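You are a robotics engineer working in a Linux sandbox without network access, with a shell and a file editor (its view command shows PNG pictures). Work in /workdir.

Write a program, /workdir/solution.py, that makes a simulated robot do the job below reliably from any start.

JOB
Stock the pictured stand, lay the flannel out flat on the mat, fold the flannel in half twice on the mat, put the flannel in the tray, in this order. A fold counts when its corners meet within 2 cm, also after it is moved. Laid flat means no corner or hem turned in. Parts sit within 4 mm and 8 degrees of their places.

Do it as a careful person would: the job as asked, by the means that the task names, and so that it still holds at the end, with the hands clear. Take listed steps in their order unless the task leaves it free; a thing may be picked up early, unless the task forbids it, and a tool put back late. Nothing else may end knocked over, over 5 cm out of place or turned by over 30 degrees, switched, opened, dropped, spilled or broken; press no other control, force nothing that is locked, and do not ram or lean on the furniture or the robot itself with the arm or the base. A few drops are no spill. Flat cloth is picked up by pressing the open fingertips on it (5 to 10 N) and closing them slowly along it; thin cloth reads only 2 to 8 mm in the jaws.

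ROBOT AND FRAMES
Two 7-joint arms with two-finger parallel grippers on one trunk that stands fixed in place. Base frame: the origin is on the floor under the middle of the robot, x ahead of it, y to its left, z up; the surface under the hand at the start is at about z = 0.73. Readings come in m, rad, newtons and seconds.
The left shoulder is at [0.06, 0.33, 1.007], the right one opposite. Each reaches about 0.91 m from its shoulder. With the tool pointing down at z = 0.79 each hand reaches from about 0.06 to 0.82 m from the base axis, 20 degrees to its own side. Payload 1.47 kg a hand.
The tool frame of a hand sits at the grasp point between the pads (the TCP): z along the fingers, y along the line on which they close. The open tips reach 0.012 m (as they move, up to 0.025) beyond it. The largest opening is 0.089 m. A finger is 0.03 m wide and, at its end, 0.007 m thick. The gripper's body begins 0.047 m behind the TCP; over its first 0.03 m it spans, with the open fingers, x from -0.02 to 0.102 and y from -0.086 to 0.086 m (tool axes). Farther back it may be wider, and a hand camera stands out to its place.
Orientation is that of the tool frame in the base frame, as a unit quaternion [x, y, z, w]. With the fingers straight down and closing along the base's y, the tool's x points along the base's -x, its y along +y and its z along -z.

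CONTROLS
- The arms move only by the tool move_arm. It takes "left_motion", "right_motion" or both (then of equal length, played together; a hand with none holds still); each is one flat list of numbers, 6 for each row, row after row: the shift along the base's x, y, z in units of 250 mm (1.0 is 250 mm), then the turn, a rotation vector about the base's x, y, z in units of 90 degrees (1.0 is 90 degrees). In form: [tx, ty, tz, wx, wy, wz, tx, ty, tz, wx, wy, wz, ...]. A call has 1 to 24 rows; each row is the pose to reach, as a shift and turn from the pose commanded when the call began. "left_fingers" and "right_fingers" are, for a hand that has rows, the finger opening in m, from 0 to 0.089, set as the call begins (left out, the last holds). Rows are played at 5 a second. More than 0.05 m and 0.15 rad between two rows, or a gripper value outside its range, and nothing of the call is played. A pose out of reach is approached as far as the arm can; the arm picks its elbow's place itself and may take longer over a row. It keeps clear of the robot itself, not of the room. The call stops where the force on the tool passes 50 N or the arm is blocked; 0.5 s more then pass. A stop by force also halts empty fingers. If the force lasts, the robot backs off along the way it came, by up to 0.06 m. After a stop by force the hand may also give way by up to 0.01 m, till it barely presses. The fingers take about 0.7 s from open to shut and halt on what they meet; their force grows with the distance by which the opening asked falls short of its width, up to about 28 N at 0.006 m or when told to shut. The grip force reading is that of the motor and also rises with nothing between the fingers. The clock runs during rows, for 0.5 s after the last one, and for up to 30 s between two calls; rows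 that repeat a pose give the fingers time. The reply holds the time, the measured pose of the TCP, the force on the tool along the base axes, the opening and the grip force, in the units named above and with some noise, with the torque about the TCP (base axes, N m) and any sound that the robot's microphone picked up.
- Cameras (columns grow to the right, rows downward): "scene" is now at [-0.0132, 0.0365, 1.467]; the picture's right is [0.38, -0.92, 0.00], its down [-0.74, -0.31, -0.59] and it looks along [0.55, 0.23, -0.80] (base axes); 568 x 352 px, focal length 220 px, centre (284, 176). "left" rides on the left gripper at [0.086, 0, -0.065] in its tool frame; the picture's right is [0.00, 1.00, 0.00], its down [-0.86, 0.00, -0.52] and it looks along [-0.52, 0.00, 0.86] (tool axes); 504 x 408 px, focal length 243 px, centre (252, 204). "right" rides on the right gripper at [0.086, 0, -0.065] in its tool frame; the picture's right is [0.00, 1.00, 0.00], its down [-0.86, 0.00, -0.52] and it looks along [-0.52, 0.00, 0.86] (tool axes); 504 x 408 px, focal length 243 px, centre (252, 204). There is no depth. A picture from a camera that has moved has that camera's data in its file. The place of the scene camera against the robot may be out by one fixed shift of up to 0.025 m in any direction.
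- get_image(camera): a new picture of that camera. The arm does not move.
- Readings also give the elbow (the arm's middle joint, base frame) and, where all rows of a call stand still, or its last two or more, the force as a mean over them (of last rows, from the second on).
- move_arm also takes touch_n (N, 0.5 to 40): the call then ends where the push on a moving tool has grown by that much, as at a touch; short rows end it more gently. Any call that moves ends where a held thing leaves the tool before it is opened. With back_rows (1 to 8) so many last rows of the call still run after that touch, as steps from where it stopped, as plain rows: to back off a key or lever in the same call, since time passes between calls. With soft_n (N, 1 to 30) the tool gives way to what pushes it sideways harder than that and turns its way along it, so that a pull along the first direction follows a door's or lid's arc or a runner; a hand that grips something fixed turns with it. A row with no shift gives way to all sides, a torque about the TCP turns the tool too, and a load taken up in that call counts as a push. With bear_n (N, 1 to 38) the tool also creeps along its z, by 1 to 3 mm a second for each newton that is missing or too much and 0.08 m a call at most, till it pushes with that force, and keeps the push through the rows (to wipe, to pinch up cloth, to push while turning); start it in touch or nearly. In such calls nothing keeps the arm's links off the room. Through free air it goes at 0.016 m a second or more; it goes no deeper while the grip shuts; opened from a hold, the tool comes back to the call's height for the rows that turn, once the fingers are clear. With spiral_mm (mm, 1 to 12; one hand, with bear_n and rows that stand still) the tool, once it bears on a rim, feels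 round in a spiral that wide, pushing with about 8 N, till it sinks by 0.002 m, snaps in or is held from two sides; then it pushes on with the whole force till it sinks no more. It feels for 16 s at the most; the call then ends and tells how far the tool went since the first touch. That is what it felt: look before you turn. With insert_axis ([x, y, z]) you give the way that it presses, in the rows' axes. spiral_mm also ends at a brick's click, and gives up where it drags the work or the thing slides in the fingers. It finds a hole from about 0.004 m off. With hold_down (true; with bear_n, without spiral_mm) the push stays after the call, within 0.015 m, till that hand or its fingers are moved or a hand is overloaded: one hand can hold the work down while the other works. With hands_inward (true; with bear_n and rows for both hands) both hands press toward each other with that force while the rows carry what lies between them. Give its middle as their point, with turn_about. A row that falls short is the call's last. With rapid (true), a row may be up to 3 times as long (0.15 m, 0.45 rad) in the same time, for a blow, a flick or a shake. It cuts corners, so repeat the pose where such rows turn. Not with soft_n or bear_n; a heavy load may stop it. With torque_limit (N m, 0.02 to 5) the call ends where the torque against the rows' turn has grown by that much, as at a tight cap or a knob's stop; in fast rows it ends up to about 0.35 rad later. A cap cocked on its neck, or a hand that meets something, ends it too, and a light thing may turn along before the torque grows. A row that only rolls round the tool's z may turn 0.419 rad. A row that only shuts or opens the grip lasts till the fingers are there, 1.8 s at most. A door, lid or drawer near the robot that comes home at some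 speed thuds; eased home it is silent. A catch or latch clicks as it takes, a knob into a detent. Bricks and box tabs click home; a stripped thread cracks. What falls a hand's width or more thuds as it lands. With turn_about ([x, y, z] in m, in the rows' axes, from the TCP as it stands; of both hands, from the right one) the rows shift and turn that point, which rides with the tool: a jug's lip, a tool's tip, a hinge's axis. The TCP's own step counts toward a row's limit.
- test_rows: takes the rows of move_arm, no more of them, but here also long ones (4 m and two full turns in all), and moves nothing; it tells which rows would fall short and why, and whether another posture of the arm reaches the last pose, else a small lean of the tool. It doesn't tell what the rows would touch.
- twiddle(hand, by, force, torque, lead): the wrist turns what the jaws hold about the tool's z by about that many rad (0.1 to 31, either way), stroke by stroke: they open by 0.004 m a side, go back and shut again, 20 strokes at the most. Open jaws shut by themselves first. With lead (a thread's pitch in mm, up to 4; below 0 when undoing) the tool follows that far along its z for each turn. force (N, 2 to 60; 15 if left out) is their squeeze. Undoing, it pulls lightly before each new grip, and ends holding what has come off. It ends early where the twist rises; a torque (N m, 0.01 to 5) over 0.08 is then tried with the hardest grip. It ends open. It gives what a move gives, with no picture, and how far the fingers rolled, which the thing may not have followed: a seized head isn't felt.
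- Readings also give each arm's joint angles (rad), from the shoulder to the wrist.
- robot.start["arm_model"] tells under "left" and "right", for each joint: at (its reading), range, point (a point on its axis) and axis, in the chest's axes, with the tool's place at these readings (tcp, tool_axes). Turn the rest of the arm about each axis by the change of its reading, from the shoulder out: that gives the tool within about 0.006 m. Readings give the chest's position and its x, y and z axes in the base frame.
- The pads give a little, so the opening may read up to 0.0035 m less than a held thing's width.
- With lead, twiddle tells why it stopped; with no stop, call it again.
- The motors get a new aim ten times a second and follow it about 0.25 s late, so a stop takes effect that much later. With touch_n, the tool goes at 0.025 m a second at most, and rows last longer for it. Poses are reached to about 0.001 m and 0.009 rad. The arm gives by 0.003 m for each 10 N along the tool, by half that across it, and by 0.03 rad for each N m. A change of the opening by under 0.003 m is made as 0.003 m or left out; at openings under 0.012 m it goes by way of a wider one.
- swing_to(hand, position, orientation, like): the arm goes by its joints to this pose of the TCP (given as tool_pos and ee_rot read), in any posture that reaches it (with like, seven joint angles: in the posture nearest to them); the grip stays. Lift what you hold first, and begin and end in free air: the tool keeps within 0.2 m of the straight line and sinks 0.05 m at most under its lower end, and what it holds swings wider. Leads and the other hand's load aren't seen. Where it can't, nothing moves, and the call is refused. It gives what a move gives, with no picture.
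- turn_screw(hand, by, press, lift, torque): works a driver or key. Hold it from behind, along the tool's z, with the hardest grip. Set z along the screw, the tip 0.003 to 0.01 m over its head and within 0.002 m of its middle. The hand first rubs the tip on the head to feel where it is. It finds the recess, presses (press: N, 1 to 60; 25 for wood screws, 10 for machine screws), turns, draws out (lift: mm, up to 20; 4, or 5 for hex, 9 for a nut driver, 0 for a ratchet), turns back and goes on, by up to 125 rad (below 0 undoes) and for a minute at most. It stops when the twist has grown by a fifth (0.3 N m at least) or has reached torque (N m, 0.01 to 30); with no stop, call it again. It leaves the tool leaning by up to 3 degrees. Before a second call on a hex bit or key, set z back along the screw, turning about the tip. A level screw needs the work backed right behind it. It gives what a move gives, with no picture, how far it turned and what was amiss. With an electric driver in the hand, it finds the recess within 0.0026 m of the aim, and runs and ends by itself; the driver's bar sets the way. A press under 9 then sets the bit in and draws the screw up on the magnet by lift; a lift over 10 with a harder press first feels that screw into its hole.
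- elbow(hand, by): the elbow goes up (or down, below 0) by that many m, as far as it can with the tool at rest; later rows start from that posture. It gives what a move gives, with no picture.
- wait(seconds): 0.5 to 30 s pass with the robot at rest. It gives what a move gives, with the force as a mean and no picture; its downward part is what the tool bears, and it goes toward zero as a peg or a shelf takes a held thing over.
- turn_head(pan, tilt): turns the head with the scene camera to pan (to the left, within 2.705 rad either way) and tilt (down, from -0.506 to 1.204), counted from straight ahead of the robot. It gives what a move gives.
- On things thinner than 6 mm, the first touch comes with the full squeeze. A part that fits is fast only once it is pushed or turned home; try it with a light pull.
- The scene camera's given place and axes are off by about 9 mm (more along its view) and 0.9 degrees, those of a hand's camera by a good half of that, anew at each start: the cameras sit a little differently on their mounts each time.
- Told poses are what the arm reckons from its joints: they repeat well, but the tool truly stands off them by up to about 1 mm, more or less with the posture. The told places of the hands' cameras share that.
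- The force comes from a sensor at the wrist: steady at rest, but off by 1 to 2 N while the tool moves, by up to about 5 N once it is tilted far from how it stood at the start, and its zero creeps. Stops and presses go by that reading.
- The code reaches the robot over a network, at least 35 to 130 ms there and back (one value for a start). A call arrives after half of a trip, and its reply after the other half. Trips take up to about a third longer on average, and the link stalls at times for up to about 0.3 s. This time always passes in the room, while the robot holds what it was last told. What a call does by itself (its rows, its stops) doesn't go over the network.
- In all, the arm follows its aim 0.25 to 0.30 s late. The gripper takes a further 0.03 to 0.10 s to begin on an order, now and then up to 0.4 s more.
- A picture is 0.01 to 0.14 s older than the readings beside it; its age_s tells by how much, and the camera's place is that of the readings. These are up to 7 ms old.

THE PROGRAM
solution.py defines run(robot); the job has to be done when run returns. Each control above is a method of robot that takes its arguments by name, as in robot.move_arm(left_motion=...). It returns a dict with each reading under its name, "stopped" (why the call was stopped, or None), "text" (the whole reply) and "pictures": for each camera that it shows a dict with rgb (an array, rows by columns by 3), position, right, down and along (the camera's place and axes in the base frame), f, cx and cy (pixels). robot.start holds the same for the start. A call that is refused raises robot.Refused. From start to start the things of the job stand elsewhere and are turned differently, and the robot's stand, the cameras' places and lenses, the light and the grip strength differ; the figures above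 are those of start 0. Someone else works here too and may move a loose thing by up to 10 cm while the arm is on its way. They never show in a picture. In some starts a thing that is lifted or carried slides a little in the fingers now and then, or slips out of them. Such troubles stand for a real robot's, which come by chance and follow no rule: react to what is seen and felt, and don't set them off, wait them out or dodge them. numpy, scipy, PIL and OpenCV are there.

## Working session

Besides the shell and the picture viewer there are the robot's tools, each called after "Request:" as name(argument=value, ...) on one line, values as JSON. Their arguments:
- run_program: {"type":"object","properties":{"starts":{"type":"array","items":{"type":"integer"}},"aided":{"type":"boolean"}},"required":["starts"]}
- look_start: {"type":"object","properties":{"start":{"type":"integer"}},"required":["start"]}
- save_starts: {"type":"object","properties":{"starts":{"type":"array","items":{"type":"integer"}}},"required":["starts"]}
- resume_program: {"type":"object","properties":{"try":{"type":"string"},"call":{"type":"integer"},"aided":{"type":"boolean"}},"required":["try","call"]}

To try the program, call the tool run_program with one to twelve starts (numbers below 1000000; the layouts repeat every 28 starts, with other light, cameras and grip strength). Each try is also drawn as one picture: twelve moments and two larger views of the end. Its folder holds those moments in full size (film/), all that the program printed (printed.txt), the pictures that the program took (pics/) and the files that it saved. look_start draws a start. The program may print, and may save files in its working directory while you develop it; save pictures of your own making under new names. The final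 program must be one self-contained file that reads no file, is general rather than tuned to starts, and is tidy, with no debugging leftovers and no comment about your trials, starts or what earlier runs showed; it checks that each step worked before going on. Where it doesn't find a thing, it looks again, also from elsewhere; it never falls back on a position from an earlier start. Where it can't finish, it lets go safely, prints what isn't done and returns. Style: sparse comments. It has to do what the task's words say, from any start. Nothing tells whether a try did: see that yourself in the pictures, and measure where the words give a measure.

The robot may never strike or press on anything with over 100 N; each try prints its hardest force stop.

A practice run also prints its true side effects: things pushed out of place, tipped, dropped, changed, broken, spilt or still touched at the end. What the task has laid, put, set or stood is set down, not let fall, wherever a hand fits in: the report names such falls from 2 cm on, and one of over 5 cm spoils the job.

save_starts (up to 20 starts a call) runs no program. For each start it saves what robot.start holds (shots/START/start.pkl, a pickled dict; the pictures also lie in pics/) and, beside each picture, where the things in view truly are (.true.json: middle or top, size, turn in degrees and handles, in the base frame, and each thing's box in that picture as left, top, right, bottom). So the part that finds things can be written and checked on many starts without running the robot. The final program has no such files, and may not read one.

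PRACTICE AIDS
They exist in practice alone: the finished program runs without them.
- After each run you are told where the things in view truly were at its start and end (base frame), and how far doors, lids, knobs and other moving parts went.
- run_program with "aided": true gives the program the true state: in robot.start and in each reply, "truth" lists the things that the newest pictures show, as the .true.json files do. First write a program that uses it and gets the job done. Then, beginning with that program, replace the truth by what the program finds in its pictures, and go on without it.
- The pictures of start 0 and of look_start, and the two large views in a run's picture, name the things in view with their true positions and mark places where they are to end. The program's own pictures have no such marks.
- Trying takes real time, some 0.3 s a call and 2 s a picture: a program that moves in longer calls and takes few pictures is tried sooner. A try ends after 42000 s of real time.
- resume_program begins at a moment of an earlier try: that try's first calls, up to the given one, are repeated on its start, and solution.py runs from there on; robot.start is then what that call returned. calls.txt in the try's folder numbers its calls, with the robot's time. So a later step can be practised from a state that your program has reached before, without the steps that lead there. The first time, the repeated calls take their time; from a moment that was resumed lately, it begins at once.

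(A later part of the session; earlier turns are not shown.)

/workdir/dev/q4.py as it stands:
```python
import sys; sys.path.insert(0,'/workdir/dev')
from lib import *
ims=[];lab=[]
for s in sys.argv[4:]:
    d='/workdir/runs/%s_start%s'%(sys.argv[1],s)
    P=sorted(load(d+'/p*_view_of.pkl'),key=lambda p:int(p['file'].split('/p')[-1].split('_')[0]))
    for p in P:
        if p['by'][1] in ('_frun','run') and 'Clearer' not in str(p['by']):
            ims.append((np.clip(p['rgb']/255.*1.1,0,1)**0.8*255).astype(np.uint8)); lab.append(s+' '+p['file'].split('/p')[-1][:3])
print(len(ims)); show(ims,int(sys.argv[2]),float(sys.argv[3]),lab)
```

Request:
run_program(starts=[533,536,537,540,541,544,545,546,548,551,554,557], aided=true)

```text
start 533: the program ran to its end; ended at 871 s after 462 calls; force stops 0; side effects: none; picture: runs/078_start533/film.png
truly, at the start (base frame, m): polishing stand middle [0.6, 0.567, 0.751], turned 71.0 degrees; wax tin middle [0.384, 0.608, 0.756], turned 141.0 degrees; buffing block middle [0.365, 0.518, 0.759], turned -33.0 degrees; rouge bar middle [0.282, 0.482, 0.767], turned 13.0 degrees; wax tin lid middle [0.298, 0.602, 0.745], turned -105.0 degrees; flannel middle [0.48, 0.206, 0.754], its own corners [[0.367, 0.249, 0.739], [0.41, 0.186, 0.731], [0.529, 0.117, 0.736], [0.544, 0.308, 0.732]], 19% lying open; mat top [0.45, 0.195, 0.73], turned -90.0 degrees; cloth tray top [0.414, -0.075, 0.734], turned -67.0 degrees; tray middle [0.414, -0.075, 0.741], turned -67.0 degrees; polishing board middle [0.428, 0.519, 0.735], turned -95.0 degrees
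truly, at the end (base frame, m): polishing stand middle [0.6, 0.567, 0.751], turned 71.0 degrees; wax tin middle [0.384, 0.608, 0.756], turned 141.0 degrees; buffing block middle [0.365, 0.518, 0.759], turned -33.0 degrees; rouge bar middle [0.282, 0.482, 0.767], turned 13.0 degrees; wax tin lid middle [0.298, 0.602, 0.745], turned -105.0 degrees; flannel middle [0.442, 0.213, 0.731], its own corners [[0.275, 0.381, 0.735], [0.278, 0.05, 0.739], [0.612, 0.044, 0.734], [0.603, 0.38, 0.731]], 100% lying open; mat top [0.45, 0.195, 0.73], turned -90.0 degrees; cloth tray top [0.414, -0.113, 0.734], turned -90.0 degrees; tray middle [0.414, -0.113, 0.741], turned -90.0 degrees; leaflet middle [0.816, 0.274, 0.863], turned -79.0 degrees; polishing board middle [0.428, 0.519, 0.735], turned -95.0 degrees
variant 0.005 0.01 0.007
flat 2.303 g1.7 g3.6 u73.9/s15.4/b13,32  2301 o0.83 z2,1,1,1 >0 t=129
flat 1.701 g2.6 g2.6 u33.5/s9.8/b40,5  2103 o0.96 z1,4,9,15 >0 t=202
flat 1.023 g2.6 g3.3 u10.3/s3.4/b5,13  1230 o1.00 z1,8,1,1 >0 t=280
flat 1.903 g2.6 g2.0 u13.5/s0.8/b9,13  2301 o0.98 z7,1,1,1 >0 t=365
flat 2.321 g2.6 g2.6 u4.3/s1.1/b2,5 c6.1 c11.0  3210 o1.00 z12,10,17,10 >0 t=454
flat -0.10 g2.6 g2.0 u2.5/s2.5/b1,9 c2.0 c10.6  3012 o1.00 z1,1,9,3 >0 t=544
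flat -0.12 g2.3 g2.6 u-2.0/s0.1/b1,7 c3.7 c10.9  3210 o1.00 z13,10,14,5 >0 t=627
flat -0.10 g2.6 g2.6 u3.1/s0.7/b2,9 c1.4 c11.3  3012 o1.00 z1,3,8,3 >0 t=715
flat -0.21 g2.6 g2.6 u-0.9/s2.5/b2,6 c6.1 c11.2  3210 o0.99 z13,10,13,8 >0 t=797
end t=871

start 536: the program ran to its end; ended at 873 s after 532 calls; force stops 0; side effects: purple cloth is still touched; picture: runs/078_start536/film.png
truly, at the start (base frame, m): polishing stand middle [0.652, 0.615, 0.75], turned -10.0 degrees; wax tin middle [0.503, 0.517, 0.756], turned 178.0 degrees; buffing block middle [0.394, 0.469, 0.754], turned 103.0 degrees; rouge bar middle [0.299, 0.497, 0.757], turned 88.0 degrees; wax tin lid middle [0.302, 0.628, 0.743], turned -114.0 degrees; flannel middle [0.486, 0.227, 0.749], its own corners [[0.355, 0.25, 0.731], [0.403, 0.199, 0.731], [0.561, 0.151, 0.731], [0.536, 0.344, 0.732]], 27% lying open; mat top [0.5, 0.245, 0.73], turned -90.0 degrees; cloth tray top [0.496, -0.038, 0.734], turned -96.0 degrees; tray middle [0.496, -0.038, 0.741], turned -96.0 degrees; polishing board middle [0.475, 0.595, 0.735], turned -89.0 degrees
truly, at the end (base frame, m): polishing stand middle [0.652, 0.615, 0.75], turned -10.0 degrees; wax tin middle [0.503, 0.517, 0.756], turned 178.0 degrees; rouge bar middle [0.299, 0.497, 0.757], turned 88.0 degrees; wax tin lid middle [0.302, 0.628, 0.743], turned -114.0 degrees; flannel middle [0.481, 0.274, 0.732], its own corners [[0.345, 0.44, 0.743], [0.647, 0.442, 0.731], [0.647, 0.107, 0.732], [0.345, 0.105, 0.739]], 95% lying open; mat top [0.5, 0.245, 0.73], turned -90.0 degrees; polishing board middle [0.475, 0.595, 0.735], turned -89.0 degrees; tray middle [0.497, -0.078, 0.741], turned -91.0 degrees
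variant 0.003 0.012 0.008
flat 3.403 g2.1 g3.2 u4.9/s4.4/b10,4 c10.2  2301 o1.00 z1,1,1,11 >0 t=139
flat 2.030 g3.2 g2.9 u3.1/s2.1/b5,3 c8.4  2301 o1.00 z1,1,1,10 >0 t=218
flat 1.910 g2.9 g2.5 u-0.0/s0.2/b4,3 c10.1  2103 o1.00 z3,2,11,13 >0 t=288
flat 1.530 g2.1 g2.9 u7.0/s0.5/b3,3 c8.1  2301 o0.98 z1,1,1,10 >0 t=373
flat 1.610 g2.9 g2.9 u-0.2/s1.7/b2,2 c3.4 c2.3  2103 o1.00 z3,1,13,5 >1 t=457
fold1 g2.5,2.5 170,344 f.971 P9,10 far0,-10 near-3,-8 z7,5,1,3 >2 t=515
fold2 g3.2 g4.7 hang103,107,108,108 173,179 f.949 A13 x-1,0,-2,-8 y-10,0,1,-6 z10,7,3,1 >3 t=580
tight d43 g23.6,24.3 175,180 f.935 A14 x-4,0,-3,-8 y-10,0,2,-4 z10,7,3,1 >3 t=610
tight d44 g22.4,23.2 176,179 f.935 A16 x-5,0,-3,-8 y-11,0,3,-3 z10,7,3,1 >3 t=640
tight d43 g1.5,11.6 178,178 f.929 A21 x-6,0,-2,-8 y-7,0,2,-3 z21,11,3,1 >0 t=680
flat TOP 1.320 g2.1 g2.9 u182.6/s104.2/b54,20  1022 o0.52 z1,1,1,1 >0 t=754
flat TOP 2.521 g2.5 g2.9 u43.0/s4.6/b2,5  0123 o0.88 z1,4,21,1 >0 t=821
end t=873

start 537: the program ran to its end; ended at 526 s after 332 calls; force stops 0; side effects: none; picture: runs/078_start537/film.png
truly, at the start (base frame, m): polishing stand middle [0.535, 0.43, 0.751], turned -170.0 degrees; wax tin middle [0.579, 0.63, 0.756], turned -79.0 degrees; buffing block middle [0.313, 0.527, 0.759], turned -60.0 degrees; rouge bar middle [0.378, 0.465, 0.767], turned 94.0 degrees; wax tin lid middle [0.324, 0.616, 0.745], turned 105.0 degrees; flannel middle [0.459, 0.189, 0.75], its own corners [[0.328, 0.223, 0.74], [0.369, 0.171, 0.731], [0.485, 0.108, 0.731], [0.504, 0.307, 0.731]], 28% lying open; cloth tray top [0.404, -0.158, 0.734], turned -117.0 degrees; polishing board middle [0.444, 0.544, 0.735], turned -96.0 degrees; tray middle [0.404, -0.158, 0.741], turned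 -117.0 degrees
truly, at the end (base frame, m): polishing stand middle [0.535, 0.43, 0.751], turned -170.0 degrees; wax tin middle [0.579, 0.63, 0.756], turned -79.0 degrees; buffing block middle [0.313, 0.527, 0.759], turned -60.0 degrees; rouge bar middle [0.378, 0.465, 0.767], turned 94.0 degrees; wax tin lid middle [0.324, 0.616, 0.745], turned 105.0 degrees; flannel middle [0.414, -0.189, 0.739], its own corners [[0.458, -0.295, 0.739], [0.444, -0.294, 0.737], [0.464, -0.28, 0.74], [0.466, -0.287, 0.738]], 26% lying open; mat top [0.45, 0.195, 0.73], turned -90.0 degrees; cloth tray top [0.405, -0.177, 0.734], turned -112.0 degrees; tray middle [0.405, -0.177, 0.741], turned -112.0 degrees; polishing board middle [0.444, 0.544, 0.735], turned -96.0 degrees
variant 0.005 0.01 0.007
flat 2.703 g2.0 g2.9 u23.9/s11.8/b5,21  2301 o0.97 z1,1,1,1 >0 t=134
flat 0.921 g2.9 g11.7 u33.6/s1.9/b-1,5  3210 o0.91 z11,4,3,1 >0 t=206
flat 0.703 g2.4 g2.0 u-3.4/s8.4/b2,5 c1.8 c1.1  2301 o1.00 z1,1,12,1 >1 t=291
fold1 g2.4,2.4 173,346 f.979 P3,5 far5,-2 near2,-2 z2,1,1,2 >2 t=344
fold2 g3.5 g4.4 hang137,144,142,131 173,177 f.976 A21 x-2,0,-5,-20 y-3,0,-1,-5 z6,4,3,3 >3 t=410
tight d41 g4.0,4.0 hang154,157,156,148 173,176 f.974 A18 x0,0,-4,-16 y0,0,-5,-8 z6,4,4,2 >4 t=462
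stow d40 g3.3,5.3 hang151,154,154,141 168,178 f.964 A25 x-2,0,-8,-22 y7,0,-8,-7 z10,8,9,7 >5 t=524
end t=526

start 540: the program ran to its end; ended at 869 s after 573 calls; force stops 0; side effects: none; picture: runs/078_start540/film.png
truly, at the start (base frame, m): polishing stand middle [0.594, 0.54, 0.751], turned 161.0 degrees; wax tin middle [0.401, 0.611, 0.756], turned 171.0 degrees; buffing block middle [0.494, 0.675, 0.759], turned -61.0 degrees; rouge bar middle [0.456, 0.588, 0.767], turned 163.0 degrees; wax tin lid middle [0.368, 0.471, 0.742], turned -12.0 degrees; flannel middle [0.471, 0.216, 0.753], its own corners [[0.352, 0.258, 0.746], [0.387, 0.207, 0.731], [0.538, 0.13, 0.731], [0.542, 0.33, 0.733]], 21% lying open; mat top [0.45, 0.245, 0.73], turned -90.0 degrees; cloth tray top [0.461, -0.056, 0.734], turned -122.0 degrees; tray middle [0.461, -0.056, 0.741], turned -122.0 degrees; polishing board middle [0.425, 0.59, 0.735], turned -90.0 degrees
truly, at the end (base frame, m): polishing stand middle [0.594, 0.54, 0.751], turned 161.0 degrees; wax tin middle [0.401, 0.611, 0.756], turned 171.0 degrees; buffing block middle [0.494, 0.675, 0.759], turned -61.0 degrees; rouge bar middle [0.456, 0.588, 0.767], turned 163.0 degrees; wax tin lid middle [0.368, 0.471, 0.742], turned -12.0 degrees; flannel middle [0.477, -0.1, 0.738], its own corners [[0.545, -0.187, 0.735], [0.545, -0.19, 0.736], [0.547, -0.193, 0.738], [0.521, -0.198, 0.743]], 27% lying open; mat top [0.45, 0.245, 0.73], turned -90.0 degrees; cloth tray top [0.461, -0.096, 0.734], turned -99.0 degrees; tray middle [0.461, -0.096, 0.741], turned -99.0 degrees; polishing board middle [0.425, 0.59, 0.735], turned -90.0 degrees
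variant 0.003 0.012 0.008
flat 2.303 g6.4 g2.9 u152.3/s28.6/b22,6  2302 o0.64 z1,1,29,1 >0 t=133
flat 1.103 g0.0 g3.5 g12.8 u75.3/s13.8/b6,13  2301 o0.83 z1,1,1,1 >0 t=238
flat 2.621 g2.9 g4.1 u58.7/s7.0/b15,5  3210 o0.89 z13,3,5,10 >0 t=299
flat 1.903 g2.0 g2.0 u3.7/s3.8/b4,5 c16.3  2301 o0.99 z1,1,7,18 >0 t=380
flat 0.412 g2.9 g2.9 u2.1/s7.9/b2,4 c2.7 c3.8  3210 o0.99 z4,10,1,1 >1 t=473
fold1 g2.3,2.3 170,344 f.984 P7,8 far-5,-1 near-2,-8 z6,1,1,3 >2 t=529
fold2 g3.5 g4.3 hang123,133,133,129 171,177 f.982 A13 x-6,0,0,-10 y1,0,4,-1 z13,3,2,1 >3 t=596
tight d41 g3.2,4.9 hang151,160,159,156 175,175 f.944 A22 x-7,0,-4,-16 y7,0,-6,-10 z12,3,1,1 >3 t=648
tight d39 g4.9,6.1 hang132,139,140,141 170,173 f.985 A14 x-3,0,0,-7 y2,0,0,-2 z14,3,2,1 >4 t=701
stow d37 g3.5,11.3 170,173 f.974 A15 x-9,0,0,-7 y1,0,-1,-3 z14,4,2,1 >4 t=749
stow d37 g4.1,12.5 171,172 f.978 A16 x-10,0,0,-7 y0,0,-1,-2 z14,4,2,1 >4 t=799
stow d36 g4.3,4.1 hang126,155,156,159 181,176 f.941 A28 x-26,0,-2,-2 y-5,0,3,6 z13,8,6,5 >0 t=862
end t=869

start 541: the program ran to its end; ended at 873 s after 507 calls; force stops 0; side effects: none; picture: runs/078_start541/film.png
truly, at the start (base frame, m): polishing stand middle [0.544, 0.441, 0.751], turned 112.0 degrees; wax tin middle [0.351, 0.54, 0.756], turned 143.0 degrees; buffing block middle [0.47, 0.633, 0.759], turned -161.0 degrees; rouge bar middle [0.32, 0.615, 0.767], turned -33.0 degrees; wax tin lid middle [0.262, 0.484, 0.743], turned 64.0 degrees; flannel middle [0.437, 0.196, 0.755], its own corners [[0.329, 0.242, 0.745], [0.361, 0.18, 0.731], [0.507, 0.123, 0.731], [0.498, 0.309, 0.731]], 18% lying open; mat top [0.45, 0.195, 0.73], turned -90.0 degrees; cloth tray top [0.412, -0.164, 0.734], turned -92.0 degrees; leaflet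 middle [0.727, 0.088, 0.863], turned -75.0 degrees; tray middle [0.412, -0.164, 0.741], turned -92.0 degrees; polishing board middle [0.435, 0.534, 0.735], turned -86.0 degrees
truly, at the end (base frame, m): polishing stand middle [0.544, 0.441, 0.751], turned 112.0 degrees; wax tin middle [0.351, 0.54, 0.756], turned 143.0 degrees; buffing block middle [0.47, 0.633, 0.759], turned -161.0 degrees; rouge bar middle [0.32, 0.615, 0.767], turned -33.0 degrees; wax tin lid middle [0.262, 0.484, 0.743], turned 64.0 degrees; flannel middle [0.423, 0.156, 0.732], its own corners [[0.256, 0.323, 0.736], [0.572, 0.312, 0.75], [0.592, -0.013, 0.735], [0.258, -0.005, 0.739]], 98% lying open; mat top [0.45, 0.195, 0.73], turned -90.0 degrees; cloth tray top [0.412, -0.164, 0.734], turned -92.0 degrees; polishing board middle [0.435, 0.534, 0.735], turned -86.0 degrees; tray middle [0.412, -0.164, 0.741], turned -92.0 degrees
variant 0.005 0.01 0.007
flat 2.023 u282.7/s34.7/b17,6  3012 o0.18 z1,15,1,1 >0 t=103
flat 2.203 g6.1 g4.0 u187.7/s39.2/b3,10  2301 o0.52 z1,-45,35,10 >0 t=175
flat 2.921 g2.9 g1.9 u8.3/s7.2/b1,13  3210 o0.99 z9,12,1,1 >0 t=242
flat 1.410 g2.4 u9.7/s5.6/b4,13  3210 o0.99 z9,10,1,1 >0 t=278
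flat 2.110 g2.9 g2.4 u41.5/s6.1/b1,11  3012 o0.90 z1,7,3,1 >0 t=353
flat 1.512 g10.4 g2.9 u39.0/s5.2/b1,11  3210 o0.88 z10,12,6,3 >0 t=420
flat 0.801 g12.0 g13.6 u42.8/s2.9/b0,11  2103 o0.88 z8,1,4,10 >0 t=490
flat 2.023 g2.9 g3.2 u8.1/s5.1/b7,7 c5.9 c8.1  1230 o0.98 z12,6,4,9 >1 t=578
fold1 g2.4,2.4 172,352 f.952 P17,22 far-13,-4 near-16,-1 z15,5,11,26 >0 t=631
flat TOP -0.02 g2.9 u181.8/s7.7/b6,8  P17,17 far342,-4 near342,-4 z6,4,4,6 >0 t=674
flat TOP 1.723 g2.9 g3.5 u41.2/s10.4/b10,11  2103 o0.86 z1,10,17,10 >0 t=736
flat 1.123 g2.9 g2.4 u21.9/s7.8/b16,22  1230 o0.97 z1,13,24,5 >0 t=804
flat 2.803 g2.9 g9.1 u4.8/s4.5/b3,12  1032 o0.98 z20,6,9,5 >0 t=869
end t=873

start 544: the program ran to its end; ended at 872 s after 541 calls; force stops 0; side effects: purple cloth is still touched; picture: runs/078_start544/film.png
truly, at the start (base frame, m): polishing stand middle [0.545, 0.595, 0.751], turned 61.0 degrees; wax tin middle [0.545, 0.438, 0.756], turned 180.0 degrees; buffing block middle [0.304, 0.421, 0.756], turned -12.0 degrees; rouge bar middle [0.372, 0.439, 0.767], turned 174.0 degrees; wax tin lid middle [0.29, 0.607, 0.745], turned 88.0 degrees; flannel middle [0.527, 0.182, 0.751], its own corners [[0.434, 0.247, 0.74], [0.447, 0.172, 0.731], [0.59, 0.1, 0.731], [0.574, 0.297, 0.731]], 20% lying open; mat top [0.45, 0.195, 0.73], turned -90.0 degrees; cloth tray top [0.436, -0.072, 0.734], turned -78.0 degrees; polishing board middle [0.408, 0.538, 0.735], turned -91.0 degrees; tray middle [0.436, -0.072, 0.741], turned -78.0 degrees; leaflet middle [0.766, 0.134, 0.863], turned -99.0 degrees
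truly, at the end (base frame, m): buffing block middle [0.279, 0.42, 0.755], turned -99.0 degrees; rouge bar middle [0.372, 0.439, 0.767], turned 174.0 degrees; wax tin lid middle [0.29, 0.607, 0.745], turned 88.0 degrees; flannel middle [0.403, 0.17, 0.738], its own corners [[0.468, 0.086, 0.731], [0.491, 0.112, 0.731], [0.496, 0.102, 0.731], [0.482, 0.094, 0.731]], 23% lying open; mat top [0.45, 0.195, 0.73], turned -90.0 degrees; cloth tray top [0.436, -0.111, 0.734], turned -89.0 degrees; tray middle [0.436, -0.111, 0.741], turned -89.0 degrees; polishing board middle [0.408, 0.539, 0.735], turned -91.0 degrees
variant 0.003 0.012 0.008
flat 3.303 g4.0 g9.6 u114.9/s17.9/b14,6  2301 o0.65 z1,4,11,1 >0 t=159
flat 2.521 g2.8 g2.8 u31.8/s21.8/b15,10  3210 o0.92 z1,0,1,6 >0 t=231
flat 1.503 g2.0 g12.0 u2.0/s1.8/b1,4 c17.2  2301 o0.99 z2,10,4,19 >0 t=302
flat 1.121 g3.2 g2.4 u5.2/s6.9/b6,4 c3.4 c3.1  3210 o1.00 z1,8,1,1 >1 t=388
fold1 g2.4,2.4 170,347 f.972 P5,6 far-6,-2 near-4,-3 z1,1,3,5 >0 t=444
flat TOP 0.202 g2.8 g2.8 u32.0/s6.5/b3,4  2301 o0.90 z1,3,6,16 >0 t=520
flat 0.812 g2.0 g2.8 u5.9/s7.9/b4,5 c2.3 c1.8  3210 o0.99 z1,10,1,1 >1 t=609
fold1 g2.4,2.4 170,342 f.983 P4,13 far-4,-1 near-5,-12 z2,1,1,2 >2 t=660
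fold2 g3.6 g3.6 hang134,158,154,136 171,186 f.943 A34 x-20,0,-5,-30 y-10,0,11,-12 z1,1,1,1 >3 t=727
tight d50 g4.4,0.0 169,179 f.958 A34 x-15,0,-5,-29 y-7,0,11,-13 z1,1,1,1 >3 t=776
tight d43 g6.0,0.0 171,181 f.936 A35 x-15,0,-5,-29 y-8,0,11,-14 z1,1,1,1 >3 t=830
end t=872

start 545: the program ran to its end; ended at 869 s after 577 calls; force stops 0; side effects: purple cloth is still touched; picture: runs/078_start545/film.png
truly, at the start (base frame, m): polishing stand middle [0.549, 0.441, 0.751], turned 107.0 degrees; wax tin middle [0.515, 0.638, 0.753], turned -19.0 degrees; buffing block middle [0.243, 0.655, 0.754], turned 135.0 degrees; rouge bar middle [0.374, 0.539, 0.767], turned 128.0 degrees; wax tin lid middle [0.396, 0.459, 0.745], turned -48.0 degrees; flannel middle [0.498, 0.21, 0.749], its own corners [[0.377, 0.275, 0.745], [0.407, 0.194, 0.731], [0.537, 0.125, 0.731], [0.553, 0.316, 0.731]], 26% lying open; mat top [0.45, 0.195, 0.73], turned -90.0 degrees; cloth tray top [0.4, -0.177, 0.734], turned -92.0 degrees; leaflet middle [0.716, 0.101, 0.863], turned -95.0 degrees; polishing board middle [0.422, 0.534, 0.735], turned -97.0 degrees; tray middle [0.4, -0.177, 0.741], turned -92.0 degrees
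truly, at the end (base frame, m): polishing stand middle [0.549, 0.441, 0.751], turned 107.0 degrees; wax tin middle [0.515, 0.638, 0.753], turned -19.0 degrees; rouge bar middle [0.374, 0.539, 0.767], turned 128.0 degrees; wax tin lid middle [0.396, 0.459, 0.745], turned -48.0 degrees; flannel middle [0.366, 0.218, 0.735], its own corners [[0.365, 0.181, 0.738], [0.53, 0.377, 0.731], [0.462, 0.053, 0.759], [0.285, 0.13, 0.74]], 67% lying open; mat top [0.45, 0.195, 0.73], turned -90.0 degrees; cloth tray top [0.4, -0.177, 0.734], turned -92.0 degrees; polishing board middle [0.422, 0.534, 0.735], turned -97.0 degrees; tray middle [0.4, -0.177, 0.741], turned -92.0 degrees; leaflet middle [0.752, 0.102, 0.863], turned -90.0 degrees
variant 0.005 0.01 0.007
flat 3.103 g1.9 g2.8 u13.6/s11.4/b7,6  2301 o0.98 z1,1,1,6 >0 t=147
flat 0.421 g2.8 g2.8 u-2.0/s1.7/b3,4 c0.2 c14.0  3210 o0.99 z14,10,9,1 >0 t=232
flat -0.10 g2.8 u-0.1/s2.8/b5,4 c0.7 c14.4  3210 o1.00 z14,9,1,1 >0 t=291
flat 0.501 g1.2 g2.8 g2.8 u2.2/s2.8/b4,5 c2.4 c3.0  3012 o0.98 z1,11,12,2 >1 t=393
fold1 g2.5,2.5 172,340 f.991 P5,11 far-4,-2 near-4,-10 z3,1,1,3 >2 t=447
fold2 g3.7 g4.7 hang134,142,144,140 172,175 f.981 A11 x-4,0,1,-7 y-2,0,2,-5 z5,3,1,1 >3 t=513
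tight d39 g4.7,5.9 hang136,139,142,142 172,172 f.984 A6 x-1,0,1,-2 y1,0,0,-4 z5,3,1,1 >4 t=565
stow d36 g13.6,12.7 174,169 f.975 A8 x-2,0,1,-2 y1,0,-2,-6 z5,3,1,1 >4 t=611
stow d35 g13.6,12.4 173,170 f.976 A8 x-4,0,1,-2 y0,0,-2,-6 z6,3,1,1 >4 t=656
stow d35 g12.1,12.1 173,170 f.971 A9 x-5,0,2,-1 y-1,0,-3,-7 z6,4,1,1 >0 t=701
flat TOP 0.101 g0.0 g2.5 g0.0 g1.5 u136.4/s78.0/b35,37  1332 o0.68 z1,10,10,5 >0 t=804
end t=869

start 546: the program ran to its end; ended at 869 s after 562 calls; force stops 0; side effects: purple cloth is still touched; picture: runs/078_start546/film.png
truly, at the start (base frame, m): polishing stand middle [0.581, 0.645, 0.75], turned 93.0 degrees; wax tin middle [0.422, 0.709, 0.753], turned 68.0 degrees; buffing block middle [0.413, 0.578, 0.759], turned 36.0 degrees; rouge bar middle [0.373, 0.502, 0.767], turned -65.0 degrees; wax tin lid middle [0.326, 0.588, 0.745], turned -116.0 degrees; flannel middle [0.475, 0.293, 0.751], its own corners [[0.346, 0.301, 0.735], [0.396, 0.266, 0.731], [0.542, 0.213, 0.731], [0.522, 0.406, 0.732]], 25% lying open; mat top [0.45, 0.245, 0.73], turned -90.0 degrees; cloth tray top [0.383, 0.001, 0.734], turned -97.0 degrees; tray middle [0.383, 0.001, 0.741], turned -97.0 degrees; polishing board middle [0.406, 0.593, 0.735], turned -93.0 degrees; leaflet middle [0.727, 0.257, 0.863], turned -90.0 degrees
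truly, at the end (base frame, m): polishing stand middle [0.581, 0.645, 0.75], turned 93.0 degrees; buffing block middle [0.413, 0.578, 0.759], turned 36.0 degrees; rouge bar middle [0.373, 0.502, 0.767], turned -65.0 degrees; flannel middle [0.446, 0.277, 0.732], its own corners [[0.282, 0.448, 0.731], [0.28, 0.113, 0.731], [0.603, 0.137, 0.741], [0.613, 0.432, 0.74]], 98% lying open; mat top [0.45, 0.245, 0.73], turned -90.0 degrees; cloth tray top [0.384, -0.039, 0.734], turned -91.0 degrees; leaflet middle [0.765, 0.258, 0.863], turned -90.0 degrees; tray middle [0.384, -0.039, 0.741], turned -91.0 degrees
variant 0.003 0.012 0.008
flat 3.403 g1.9 g3.5 u100.7/s14.6/b18,20  2301 o0.69 z3,8,1,6 >0 t=148
flat 2.801 g12.7 g2.7 u43.7/s28.2/b0,10  2103 o0.90 z5,18,5,1 >0 t=209
flat 1.923 g2.7 g2.7 u12.3/s8.3/b8,5  1230 o0.99 z1,2,6,1 >0 t=274
flat 0.910 g2.7 g2.4 u3.8/s4.5/b1,7 c3.0 c4.7  2103 o1.00 z5,12,8,1 >1 t=357
fold1 g2.4,2.4 169,342 f.987 P7,15 far0,-1 near15,-2 z8,1,1,2 >2 t=410
fold2 g4.3 g5.7 hang139,145,144,125 173,175 f.976 A23 x-2,0,-4,-23 y-1,0,1,-4 z11,4,2,2 >3 t=474
tight d39 g4.1,4.3 hang131,149,151,130 175,183 f.946 A25 x-16,0,-2,-25 y-12,0,2,-4 z4,4,2,3 >4 t=524
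stow d47 g2.7,2.4 171,181 f.947 A25 x-15,0,-3,-24 y-6,0,2,-5 z9,4,2,3 >4 t=572
stow d45 g3.5,0.0 171,179 f.940 A26 x-14,0,-3,-25 y-7,0,2,-5 z8,4,2,3 >0 t=626
flat TOP 1.201 g2.7 g2.7 u161.6/s54.1/b13,38  0123 o0.61 z11,1,10,7 >0 t=698
flat TOP 1.523 g2.7 g3.2 u35.5/s6.3/b2,3  0321 o0.90 z4,11,11,14 >0 t=766
flat 0.410 g1.9 g1.9 u1.4/s2.6/b4,5 c4.6 c10.8  3012 o1.00 z10,1,1,5 >0 t=850
end t=869

start 548: the program ran to its end; ended at 871 s after 490 calls; force stops 0; side effects: purple cloth is still touched; picture: runs/078_start548/film.png
truly, at the start (base frame, m): polishing stand middle [0.577, 0.46, 0.751], turned 80.0 degrees; wax tin middle [0.347, 0.657, 0.753], turned -76.0 degrees; buffing block middle [0.459, 0.511, 0.759], turned -145.0 degrees; rouge bar middle [0.264, 0.474, 0.767], turned -171.0 degrees; wax tin lid middle [0.331, 0.52, 0.745], turned -134.0 degrees; flannel middle [0.444, 0.234, 0.754], its own corners [[0.322, 0.226, 0.731], [0.38, 0.192, 0.731], [0.534, 0.197, 0.731], [0.439, 0.359, 0.731]], 20% lying open; mat top [0.45, 0.195, 0.73], turned -90.0 degrees; cloth tray top [0.403, -0.084, 0.734], turned -73.0 degrees; tray middle [0.403, -0.084, 0.741], turned -73.0 degrees; polishing board middle [0.426, 0.537, 0.735], turned -93.0 degrees
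truly, at the end (base frame, m): polishing stand middle [0.577, 0.46, 0.751], turned 80.0 degrees; wax tin middle [0.347, 0.657, 0.753], turned -76.0 degrees; buffing block middle [0.459, 0.511, 0.759], turned -145.0 degrees; wax tin lid middle [0.331, 0.52, 0.745], turned -134.0 degrees; flannel middle [0.665, 0.208, 0.902], its own corners [[0.663, 0.047, 1.044], [0.689, 0.048, 0.752], [0.674, 0.364, 0.731], [0.664, 0.374, 1.065]], 9% lying open; mat top [0.45, 0.195, 0.73], turned -90.0 degrees; cloth tray top [0.402, -0.122, 0.734], turned -90.0 degrees; leaflet middle [0.797, 0.283, 0.863], turned -100.0 degrees; polishing board middle [0.426, 0.537, 0.735], turned -93.0 degrees
variant 0.003 0.012 0.008
flat 2.003 g2.7 g3.5 u95.1/s20.1/b9,18  2301 o0.79 z1,-9,1,12 >0 t=141
flat 2.401 g2.7 g2.7 u22.8/s6.7/b8,4  2103 o0.98 z41,1,9,8 >0 t=214
flat 1.330 g3.2 g2.7 u12.9/s4.6/b1,7  1032 o0.96 z32,1,9,1 >0 t=296
flat 0.832 g2.0 g2.7 u18.2/s6.9/b5,7  0321 o0.99 z43,7,1,1 >0 t=376
flat 2.121 g12.0 u16.0/s5.9/b5,8  0321 o0.98 z42,7,1,1 >0 t=414
flat 2.301 g3.2 g2.5 u17.2/s10.4/b1,9  3012 o0.96 z32,1,18,2 >0 t=484
flat 1.312 g2.5 g2.7 u18.8/s5.5/b8,6  0123 o0.97 z14,21,1,8 >0 t=559
flat 0.903 g2.7 u37.7/s0.5/b10,1  0123 o0.93 z23,21,1,8 >0 t=598
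flat 0.512 g2.0 g43.5 g2.7 u25.1/s5.2/b5,8  0123 o0.98 z16,20,1,7 >0 t=678
flat 0.903 g2.7 g10.7 u37.9/s21.4/b3,5  1032 o0.88 z33,1,14,10 >0 t=748
flat 1.032 g2.5 g2.7 u20.8/s15.4/b5,14  1230 o0.98 z30,7,6,5 >0 t=818
end t=871

start 551: the program ran to its end; ended at 869 s after 497 calls; force stops 0; side effects: none; picture: runs/078_start551/film.png
truly, at the start (base frame, m): polishing stand middle [0.572, 0.571, 0.751], turned 75.0 degrees; wax tin middle [0.44, 0.709, 0.756], turned 8.0 degrees; buffing block middle [0.39, 0.601, 0.759], turned -10.0 degrees; rouge bar middle [0.29, 0.55, 0.767], turned 152.0 degrees; wax tin lid middle [0.276, 0.694, 0.745], turned 57.0 degrees; flannel middle [0.528, 0.27, 0.754], its own corners [[0.41, 0.323, 0.735], [0.451, 0.264, 0.731], [0.589, 0.185, 0.731], [0.602, 0.365, 0.731]], 20% lying open; mat top [0.45, 0.295, 0.73], turned -90.0 degrees; cloth tray top [0.406, 0.061, 0.734], turned -92.0 degrees; tray middle [0.406, 0.061, 0.741], turned -92.0 degrees; polishing board middle [0.432, 0.623, 0.735], turned -87.0 degrees
truly, at the end (base frame, m): polishing stand middle [0.571, 0.571, 0.751], turned 75.0 degrees; flannel middle [0.428, 0.331, 0.732], its own corners [[0.596, 0.162, 0.731], [0.584, 0.461, 0.765], [0.261, 0.5, 0.741], [0.264, 0.171, 0.741]], 100% lying open; mat top [0.45, 0.295, 0.73], turned -90.0 degrees; cloth tray top [0.407, 0.021, 0.734], turned -90.0 degrees; polishing board middle [0.432, 0.624, 0.735], turned -88.0 degrees; tray middle [0.407, 0.021, 0.741], turned -90.0 degrees
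variant 0.005 0.01 0.007
flat 6.1 g2.4 u244.5/s126.3/b40,21  3002 o0.33 z3,8,8,1 >0 t=90
flat 2.902 g1.9 g3.6 u203.9/s3.4/b-9,17  1201 o0.39 z5,1,21,5 >0 t=155
flat 1.402 g1.7 g3.1 u194.7/s24.9/b-13,13  3201 o0.42 z1,1,1,5 >0 t=216
flat TOP 2.202 g3.6 g2.9 u179.9/s3.1/b-12,11  3201 o0.47 z1,10,1,4 >0 t=285
flat TOP 3.301 u179.9/s3.5/b-13,11  3201 o0.47 z1,10,1,4 >0 t=306
flat 3.701 g3.1 g2.9 u6.8/s4.5/b7,7  2103 o0.96 z12,1,12,1 >0 t=378
flat 1.923 g3.6 g2.9 u31.0/s12.3/b3,15  1230 o0.94 z36,2,12,1 >0 t=450
flat 1.530 g2.9 g2.4 u23.8/s10.4/b3,10  1032 o0.99 z37,13,10,1 >0 t=517
flat 1.223 g2.9 g2.9 u20.6/s9.8/b1,13  1230 o1.00 z34,9,11,1 >0 t=587
flat 1.703 g2.9 g2.9 u21.7/s9.8/b2,9  1032 o0.99 z37,14,11,1 >0 t=657
flat 1.232 g2.4 g2.9 u19.3/s9.2/b1,13  1230 o1.00 z35,11,11,1 >0 t=725
flat 1.430 g2.4 g2.4 u23.6/s10.4/b3,13  1032 o1.00 z38,15,12,1 >0 t=791
flat 1.232 g2.9 g2.9 u20.3/s10.5/b1,14  1230 o1.00 z35,11,11,1 >0 t=864
end t=869

start 554: the program ran to its end; ended at 870 s after 473 calls; force stops 0; side effects: purple cloth is still touched; picture: runs/078_start554/film.png
truly, at the start (base frame, m): polishing stand middle [0.606, 0.518, 0.751], turned -134.0 degrees; wax tin middle [0.446, 0.54, 0.754], turned -86.0 degrees; buffing block middle [0.292, 0.39, 0.755], turned -77.0 degrees; rouge bar middle [0.435, 0.456, 0.767], turned -171.0 degrees; wax tin lid middle [0.317, 0.488, 0.745], turned 132.0 degrees; flannel middle [0.44, 0.084, 0.749], its own corners [[0.307, 0.129, 0.734], [0.361, 0.061, 0.733], [0.498, 0.001, 0.731], [0.481, 0.194, 0.731]], 27% lying open; mat top [0.45, 0.145, 0.73], turned -90.0 degrees; cloth tray top [0.42, -0.125, 0.734], turned -101.0 degrees; tray middle [0.42, -0.125, 0.741], turned -101.0 degrees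; leaflet middle [0.73, 0.031, 0.863], turned -97.0 degrees; polishing board middle [0.468, 0.429, 0.735], turned -81.0 degrees
truly, at the end (base frame, m): polishing stand middle [0.606, 0.518, 0.751], turned -134.0 degrees; wax tin middle [0.446, 0.541, 0.754], turned -86.0 degrees; buffing block middle [0.292, 0.39, 0.755], turned -78.0 degrees; rouge bar middle [0.435, 0.456, 0.767], turned -171.0 degrees; wax tin lid middle [0.317, 0.488, 0.745], turned 132.0 degrees; flannel middle [0.417, 0.144, 0.733], its own corners [[0.576, 0.289, 0.75], [0.562, 0.009, 0.731], [0.256, -0.026, 0.735], [0.271, 0.274, 0.749]], 95% lying open; mat top [0.45, 0.145, 0.73], turned -90.0 degrees; cloth tray top [0.42, -0.165, 0.734], turned -89.0 degrees; polishing board middle [0.469, 0.429, 0.735], turned -81.0 degrees; leaflet middle [0.766, 0.032, 0.863], turned -90.0 degrees
variant 0.003 0.012 0.008
flat 2.803 g2.1 g2.8 u14.4/s10.2/b6,10  2301 o0.97 z1,1,1,20 >0 t=177
flat 1.821 g2.8 g2.1 u2.4/s7.2/b5,5 c2.4 c9.6  3210 o1.00 z10,13,1,1 >0 t=267
flat -0.01 g2.8 g2.8 u11.2/s6.4/b3,6 c1.8 c3.7  3012 o0.98 z1,6,15,1 >1 t=348
fold1 g2.4,2.4 172,340 f.965 P9,12 far-8,-5 near-9,-8 z1,1,1,1 >2 t=400
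fold2 g2.4 183,329 f.860 P8,8 far-7,-3 near-8,-1 z1,1,1,1 >0 t=440
flat TOP 0.920 g3.5 g2.8 u158.0/s111.6/b39,54  0321 o0.54 z3,3,26,14 >0 t=513
flat TOP 1.610 g2.8 g2.8 u54.4/s12.4/b26,13  3012 o0.82 z1,8,2,44 >0 t=596
flat 1.223 g2.4 g3.2 u75.3/s20.5/b33,27  0321 o0.97 z1,29,1,1 >0 t=678
flat 3.103 g3.2 g2.8 u19.8/s3.8/b8,23  1032 o0.97 z1,1,19,12 >0 t=746
flat 1.123 g2.8 g2.4 u15.8/s3.5/b6,22  0321 o0.99 z1,20,4,1 >0 t=828
end t=870

start 557: the program ran to its end; ended at 873 s after 522 calls; force stops 0; side effects: purple cloth is still touched; picture: runs/078_start557/film.png
truly, at the start (base frame, m): polishing stand middle [0.594, 0.561, 0.751], turned -80.0 degrees; wax tin middle [0.322, 0.442, 0.756], turned -27.0 degrees; buffing block middle [0.47, 0.442, 0.759], turned -103.0 degrees; rouge bar middle [0.372, 0.628, 0.767], turned 69.0 degrees; wax tin lid middle [0.277, 0.555, 0.744], turned -14.0 degrees; flannel middle [0.433, 0.182, 0.754], its own corners [[0.319, 0.221, 0.743], [0.352, 0.161, 0.731], [0.495, 0.105, 0.731], [0.474, 0.294, 0.737]], 19% lying open; mat top [0.45, 0.195, 0.73], turned -90.0 degrees; cloth tray top [0.415, -0.053, 0.734], turned -109.0 degrees; tray middle [0.415, -0.053, 0.741], turned -109.0 degrees; polishing board middle [0.443, 0.516, 0.735], turned -98.0 degrees; leaflet middle [0.808, 0.148, 0.863], turned -86.0 degrees
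truly, at the end (base frame, m): wax tin middle [0.322, 0.442, 0.756], turned -27.0 degrees; buffing block middle [0.469, 0.442, 0.759], turned -103.0 degrees; rouge bar middle [0.372, 0.628, 0.767], turned 69.0 degrees; flannel middle [0.381, 0.199, 0.738], its own corners [[0.297, 0.035, 0.731], [0.351, 0.046, 0.734], [0.321, 0.365, 0.736], [0.311, 0.367, 0.734]], 45% lying open; mat top [0.45, 0.195, 0.73], turned -90.0 degrees; cloth tray top [0.417, -0.092, 0.734], turned -89.0 degrees; tray middle [0.417, -0.092, 0.741], turned -89.0 degrees; polishing board middle [0.443, 0.516, 0.735], turned -98.0 degrees; leaflet middle [0.808, 0.148, 0.863], turned -86.0 degrees
variant 0.005 0.01 0.007
flat 2.103 g1.6 g3.5 u50.1/s37.9/b9,20  2301 o0.85 z1,5,1,5 >0 t=141
flat 2.301 g2.7 g3.5 u32.7/s8.0/b11,6  2103 o0.89 z27,17,5,1 >0 t=212
flat 1.123 g2.3 g2.7 u13.7/s10.2/b2,15  1230 o0.98 z10,2,12,1 >0 t=281
flat 1.430 g2.7 g2.7 u8.2/s3.2/b6,11  2301 o0.99 z13,1,1,14 >0 t=355
flat 2.221 g2.7 g2.3 u7.5/s3.2/b5,5 c8.0 c7.1  3210 o1.00 z8,3,1,11 >1 t=438
fold1 g2.3,2.3 172,344 f.977 P9,11 far-3,-2 near-1,-8 z10,2,3,10 >2 t=492
fold2 g4.3 g2.7 194,266 f.796 P9,10 far-6,-2 near-1,-5 z10,2,5,12 >0 t=561
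flat TOP 3.510 g3.1 g0.0 u197.1/s28.8/b10,28  P8,10 far292,-39 near292,-39 z2,10,10,2 >0 t=624
flat TOP 3.810 g2.3 u187.4/s16.5/b7,15  P10,10 far296,-85 near290,-78 z2,12,9,2 >0 t=673
flat 0.520 g3.1 g2.7 u169.3/s2.3/b6,0  P24,27 far26,6 near24,2 z2,3,0,4 >0 t=741
flat TOP 4.610 g2.3 u166.6/s14.0/b5,2  P22,55 far22,4 near54,5 z5,5,9,20 >0 t=790
flat TOP 3.423 g3.5 u177.5/s7.0/b8,6  P9,55 far9,-1 near54,8 z5,4,1,3 >0 t=828
end t=872
```

```bash
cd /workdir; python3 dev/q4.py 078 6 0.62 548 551
```

```text
30
```

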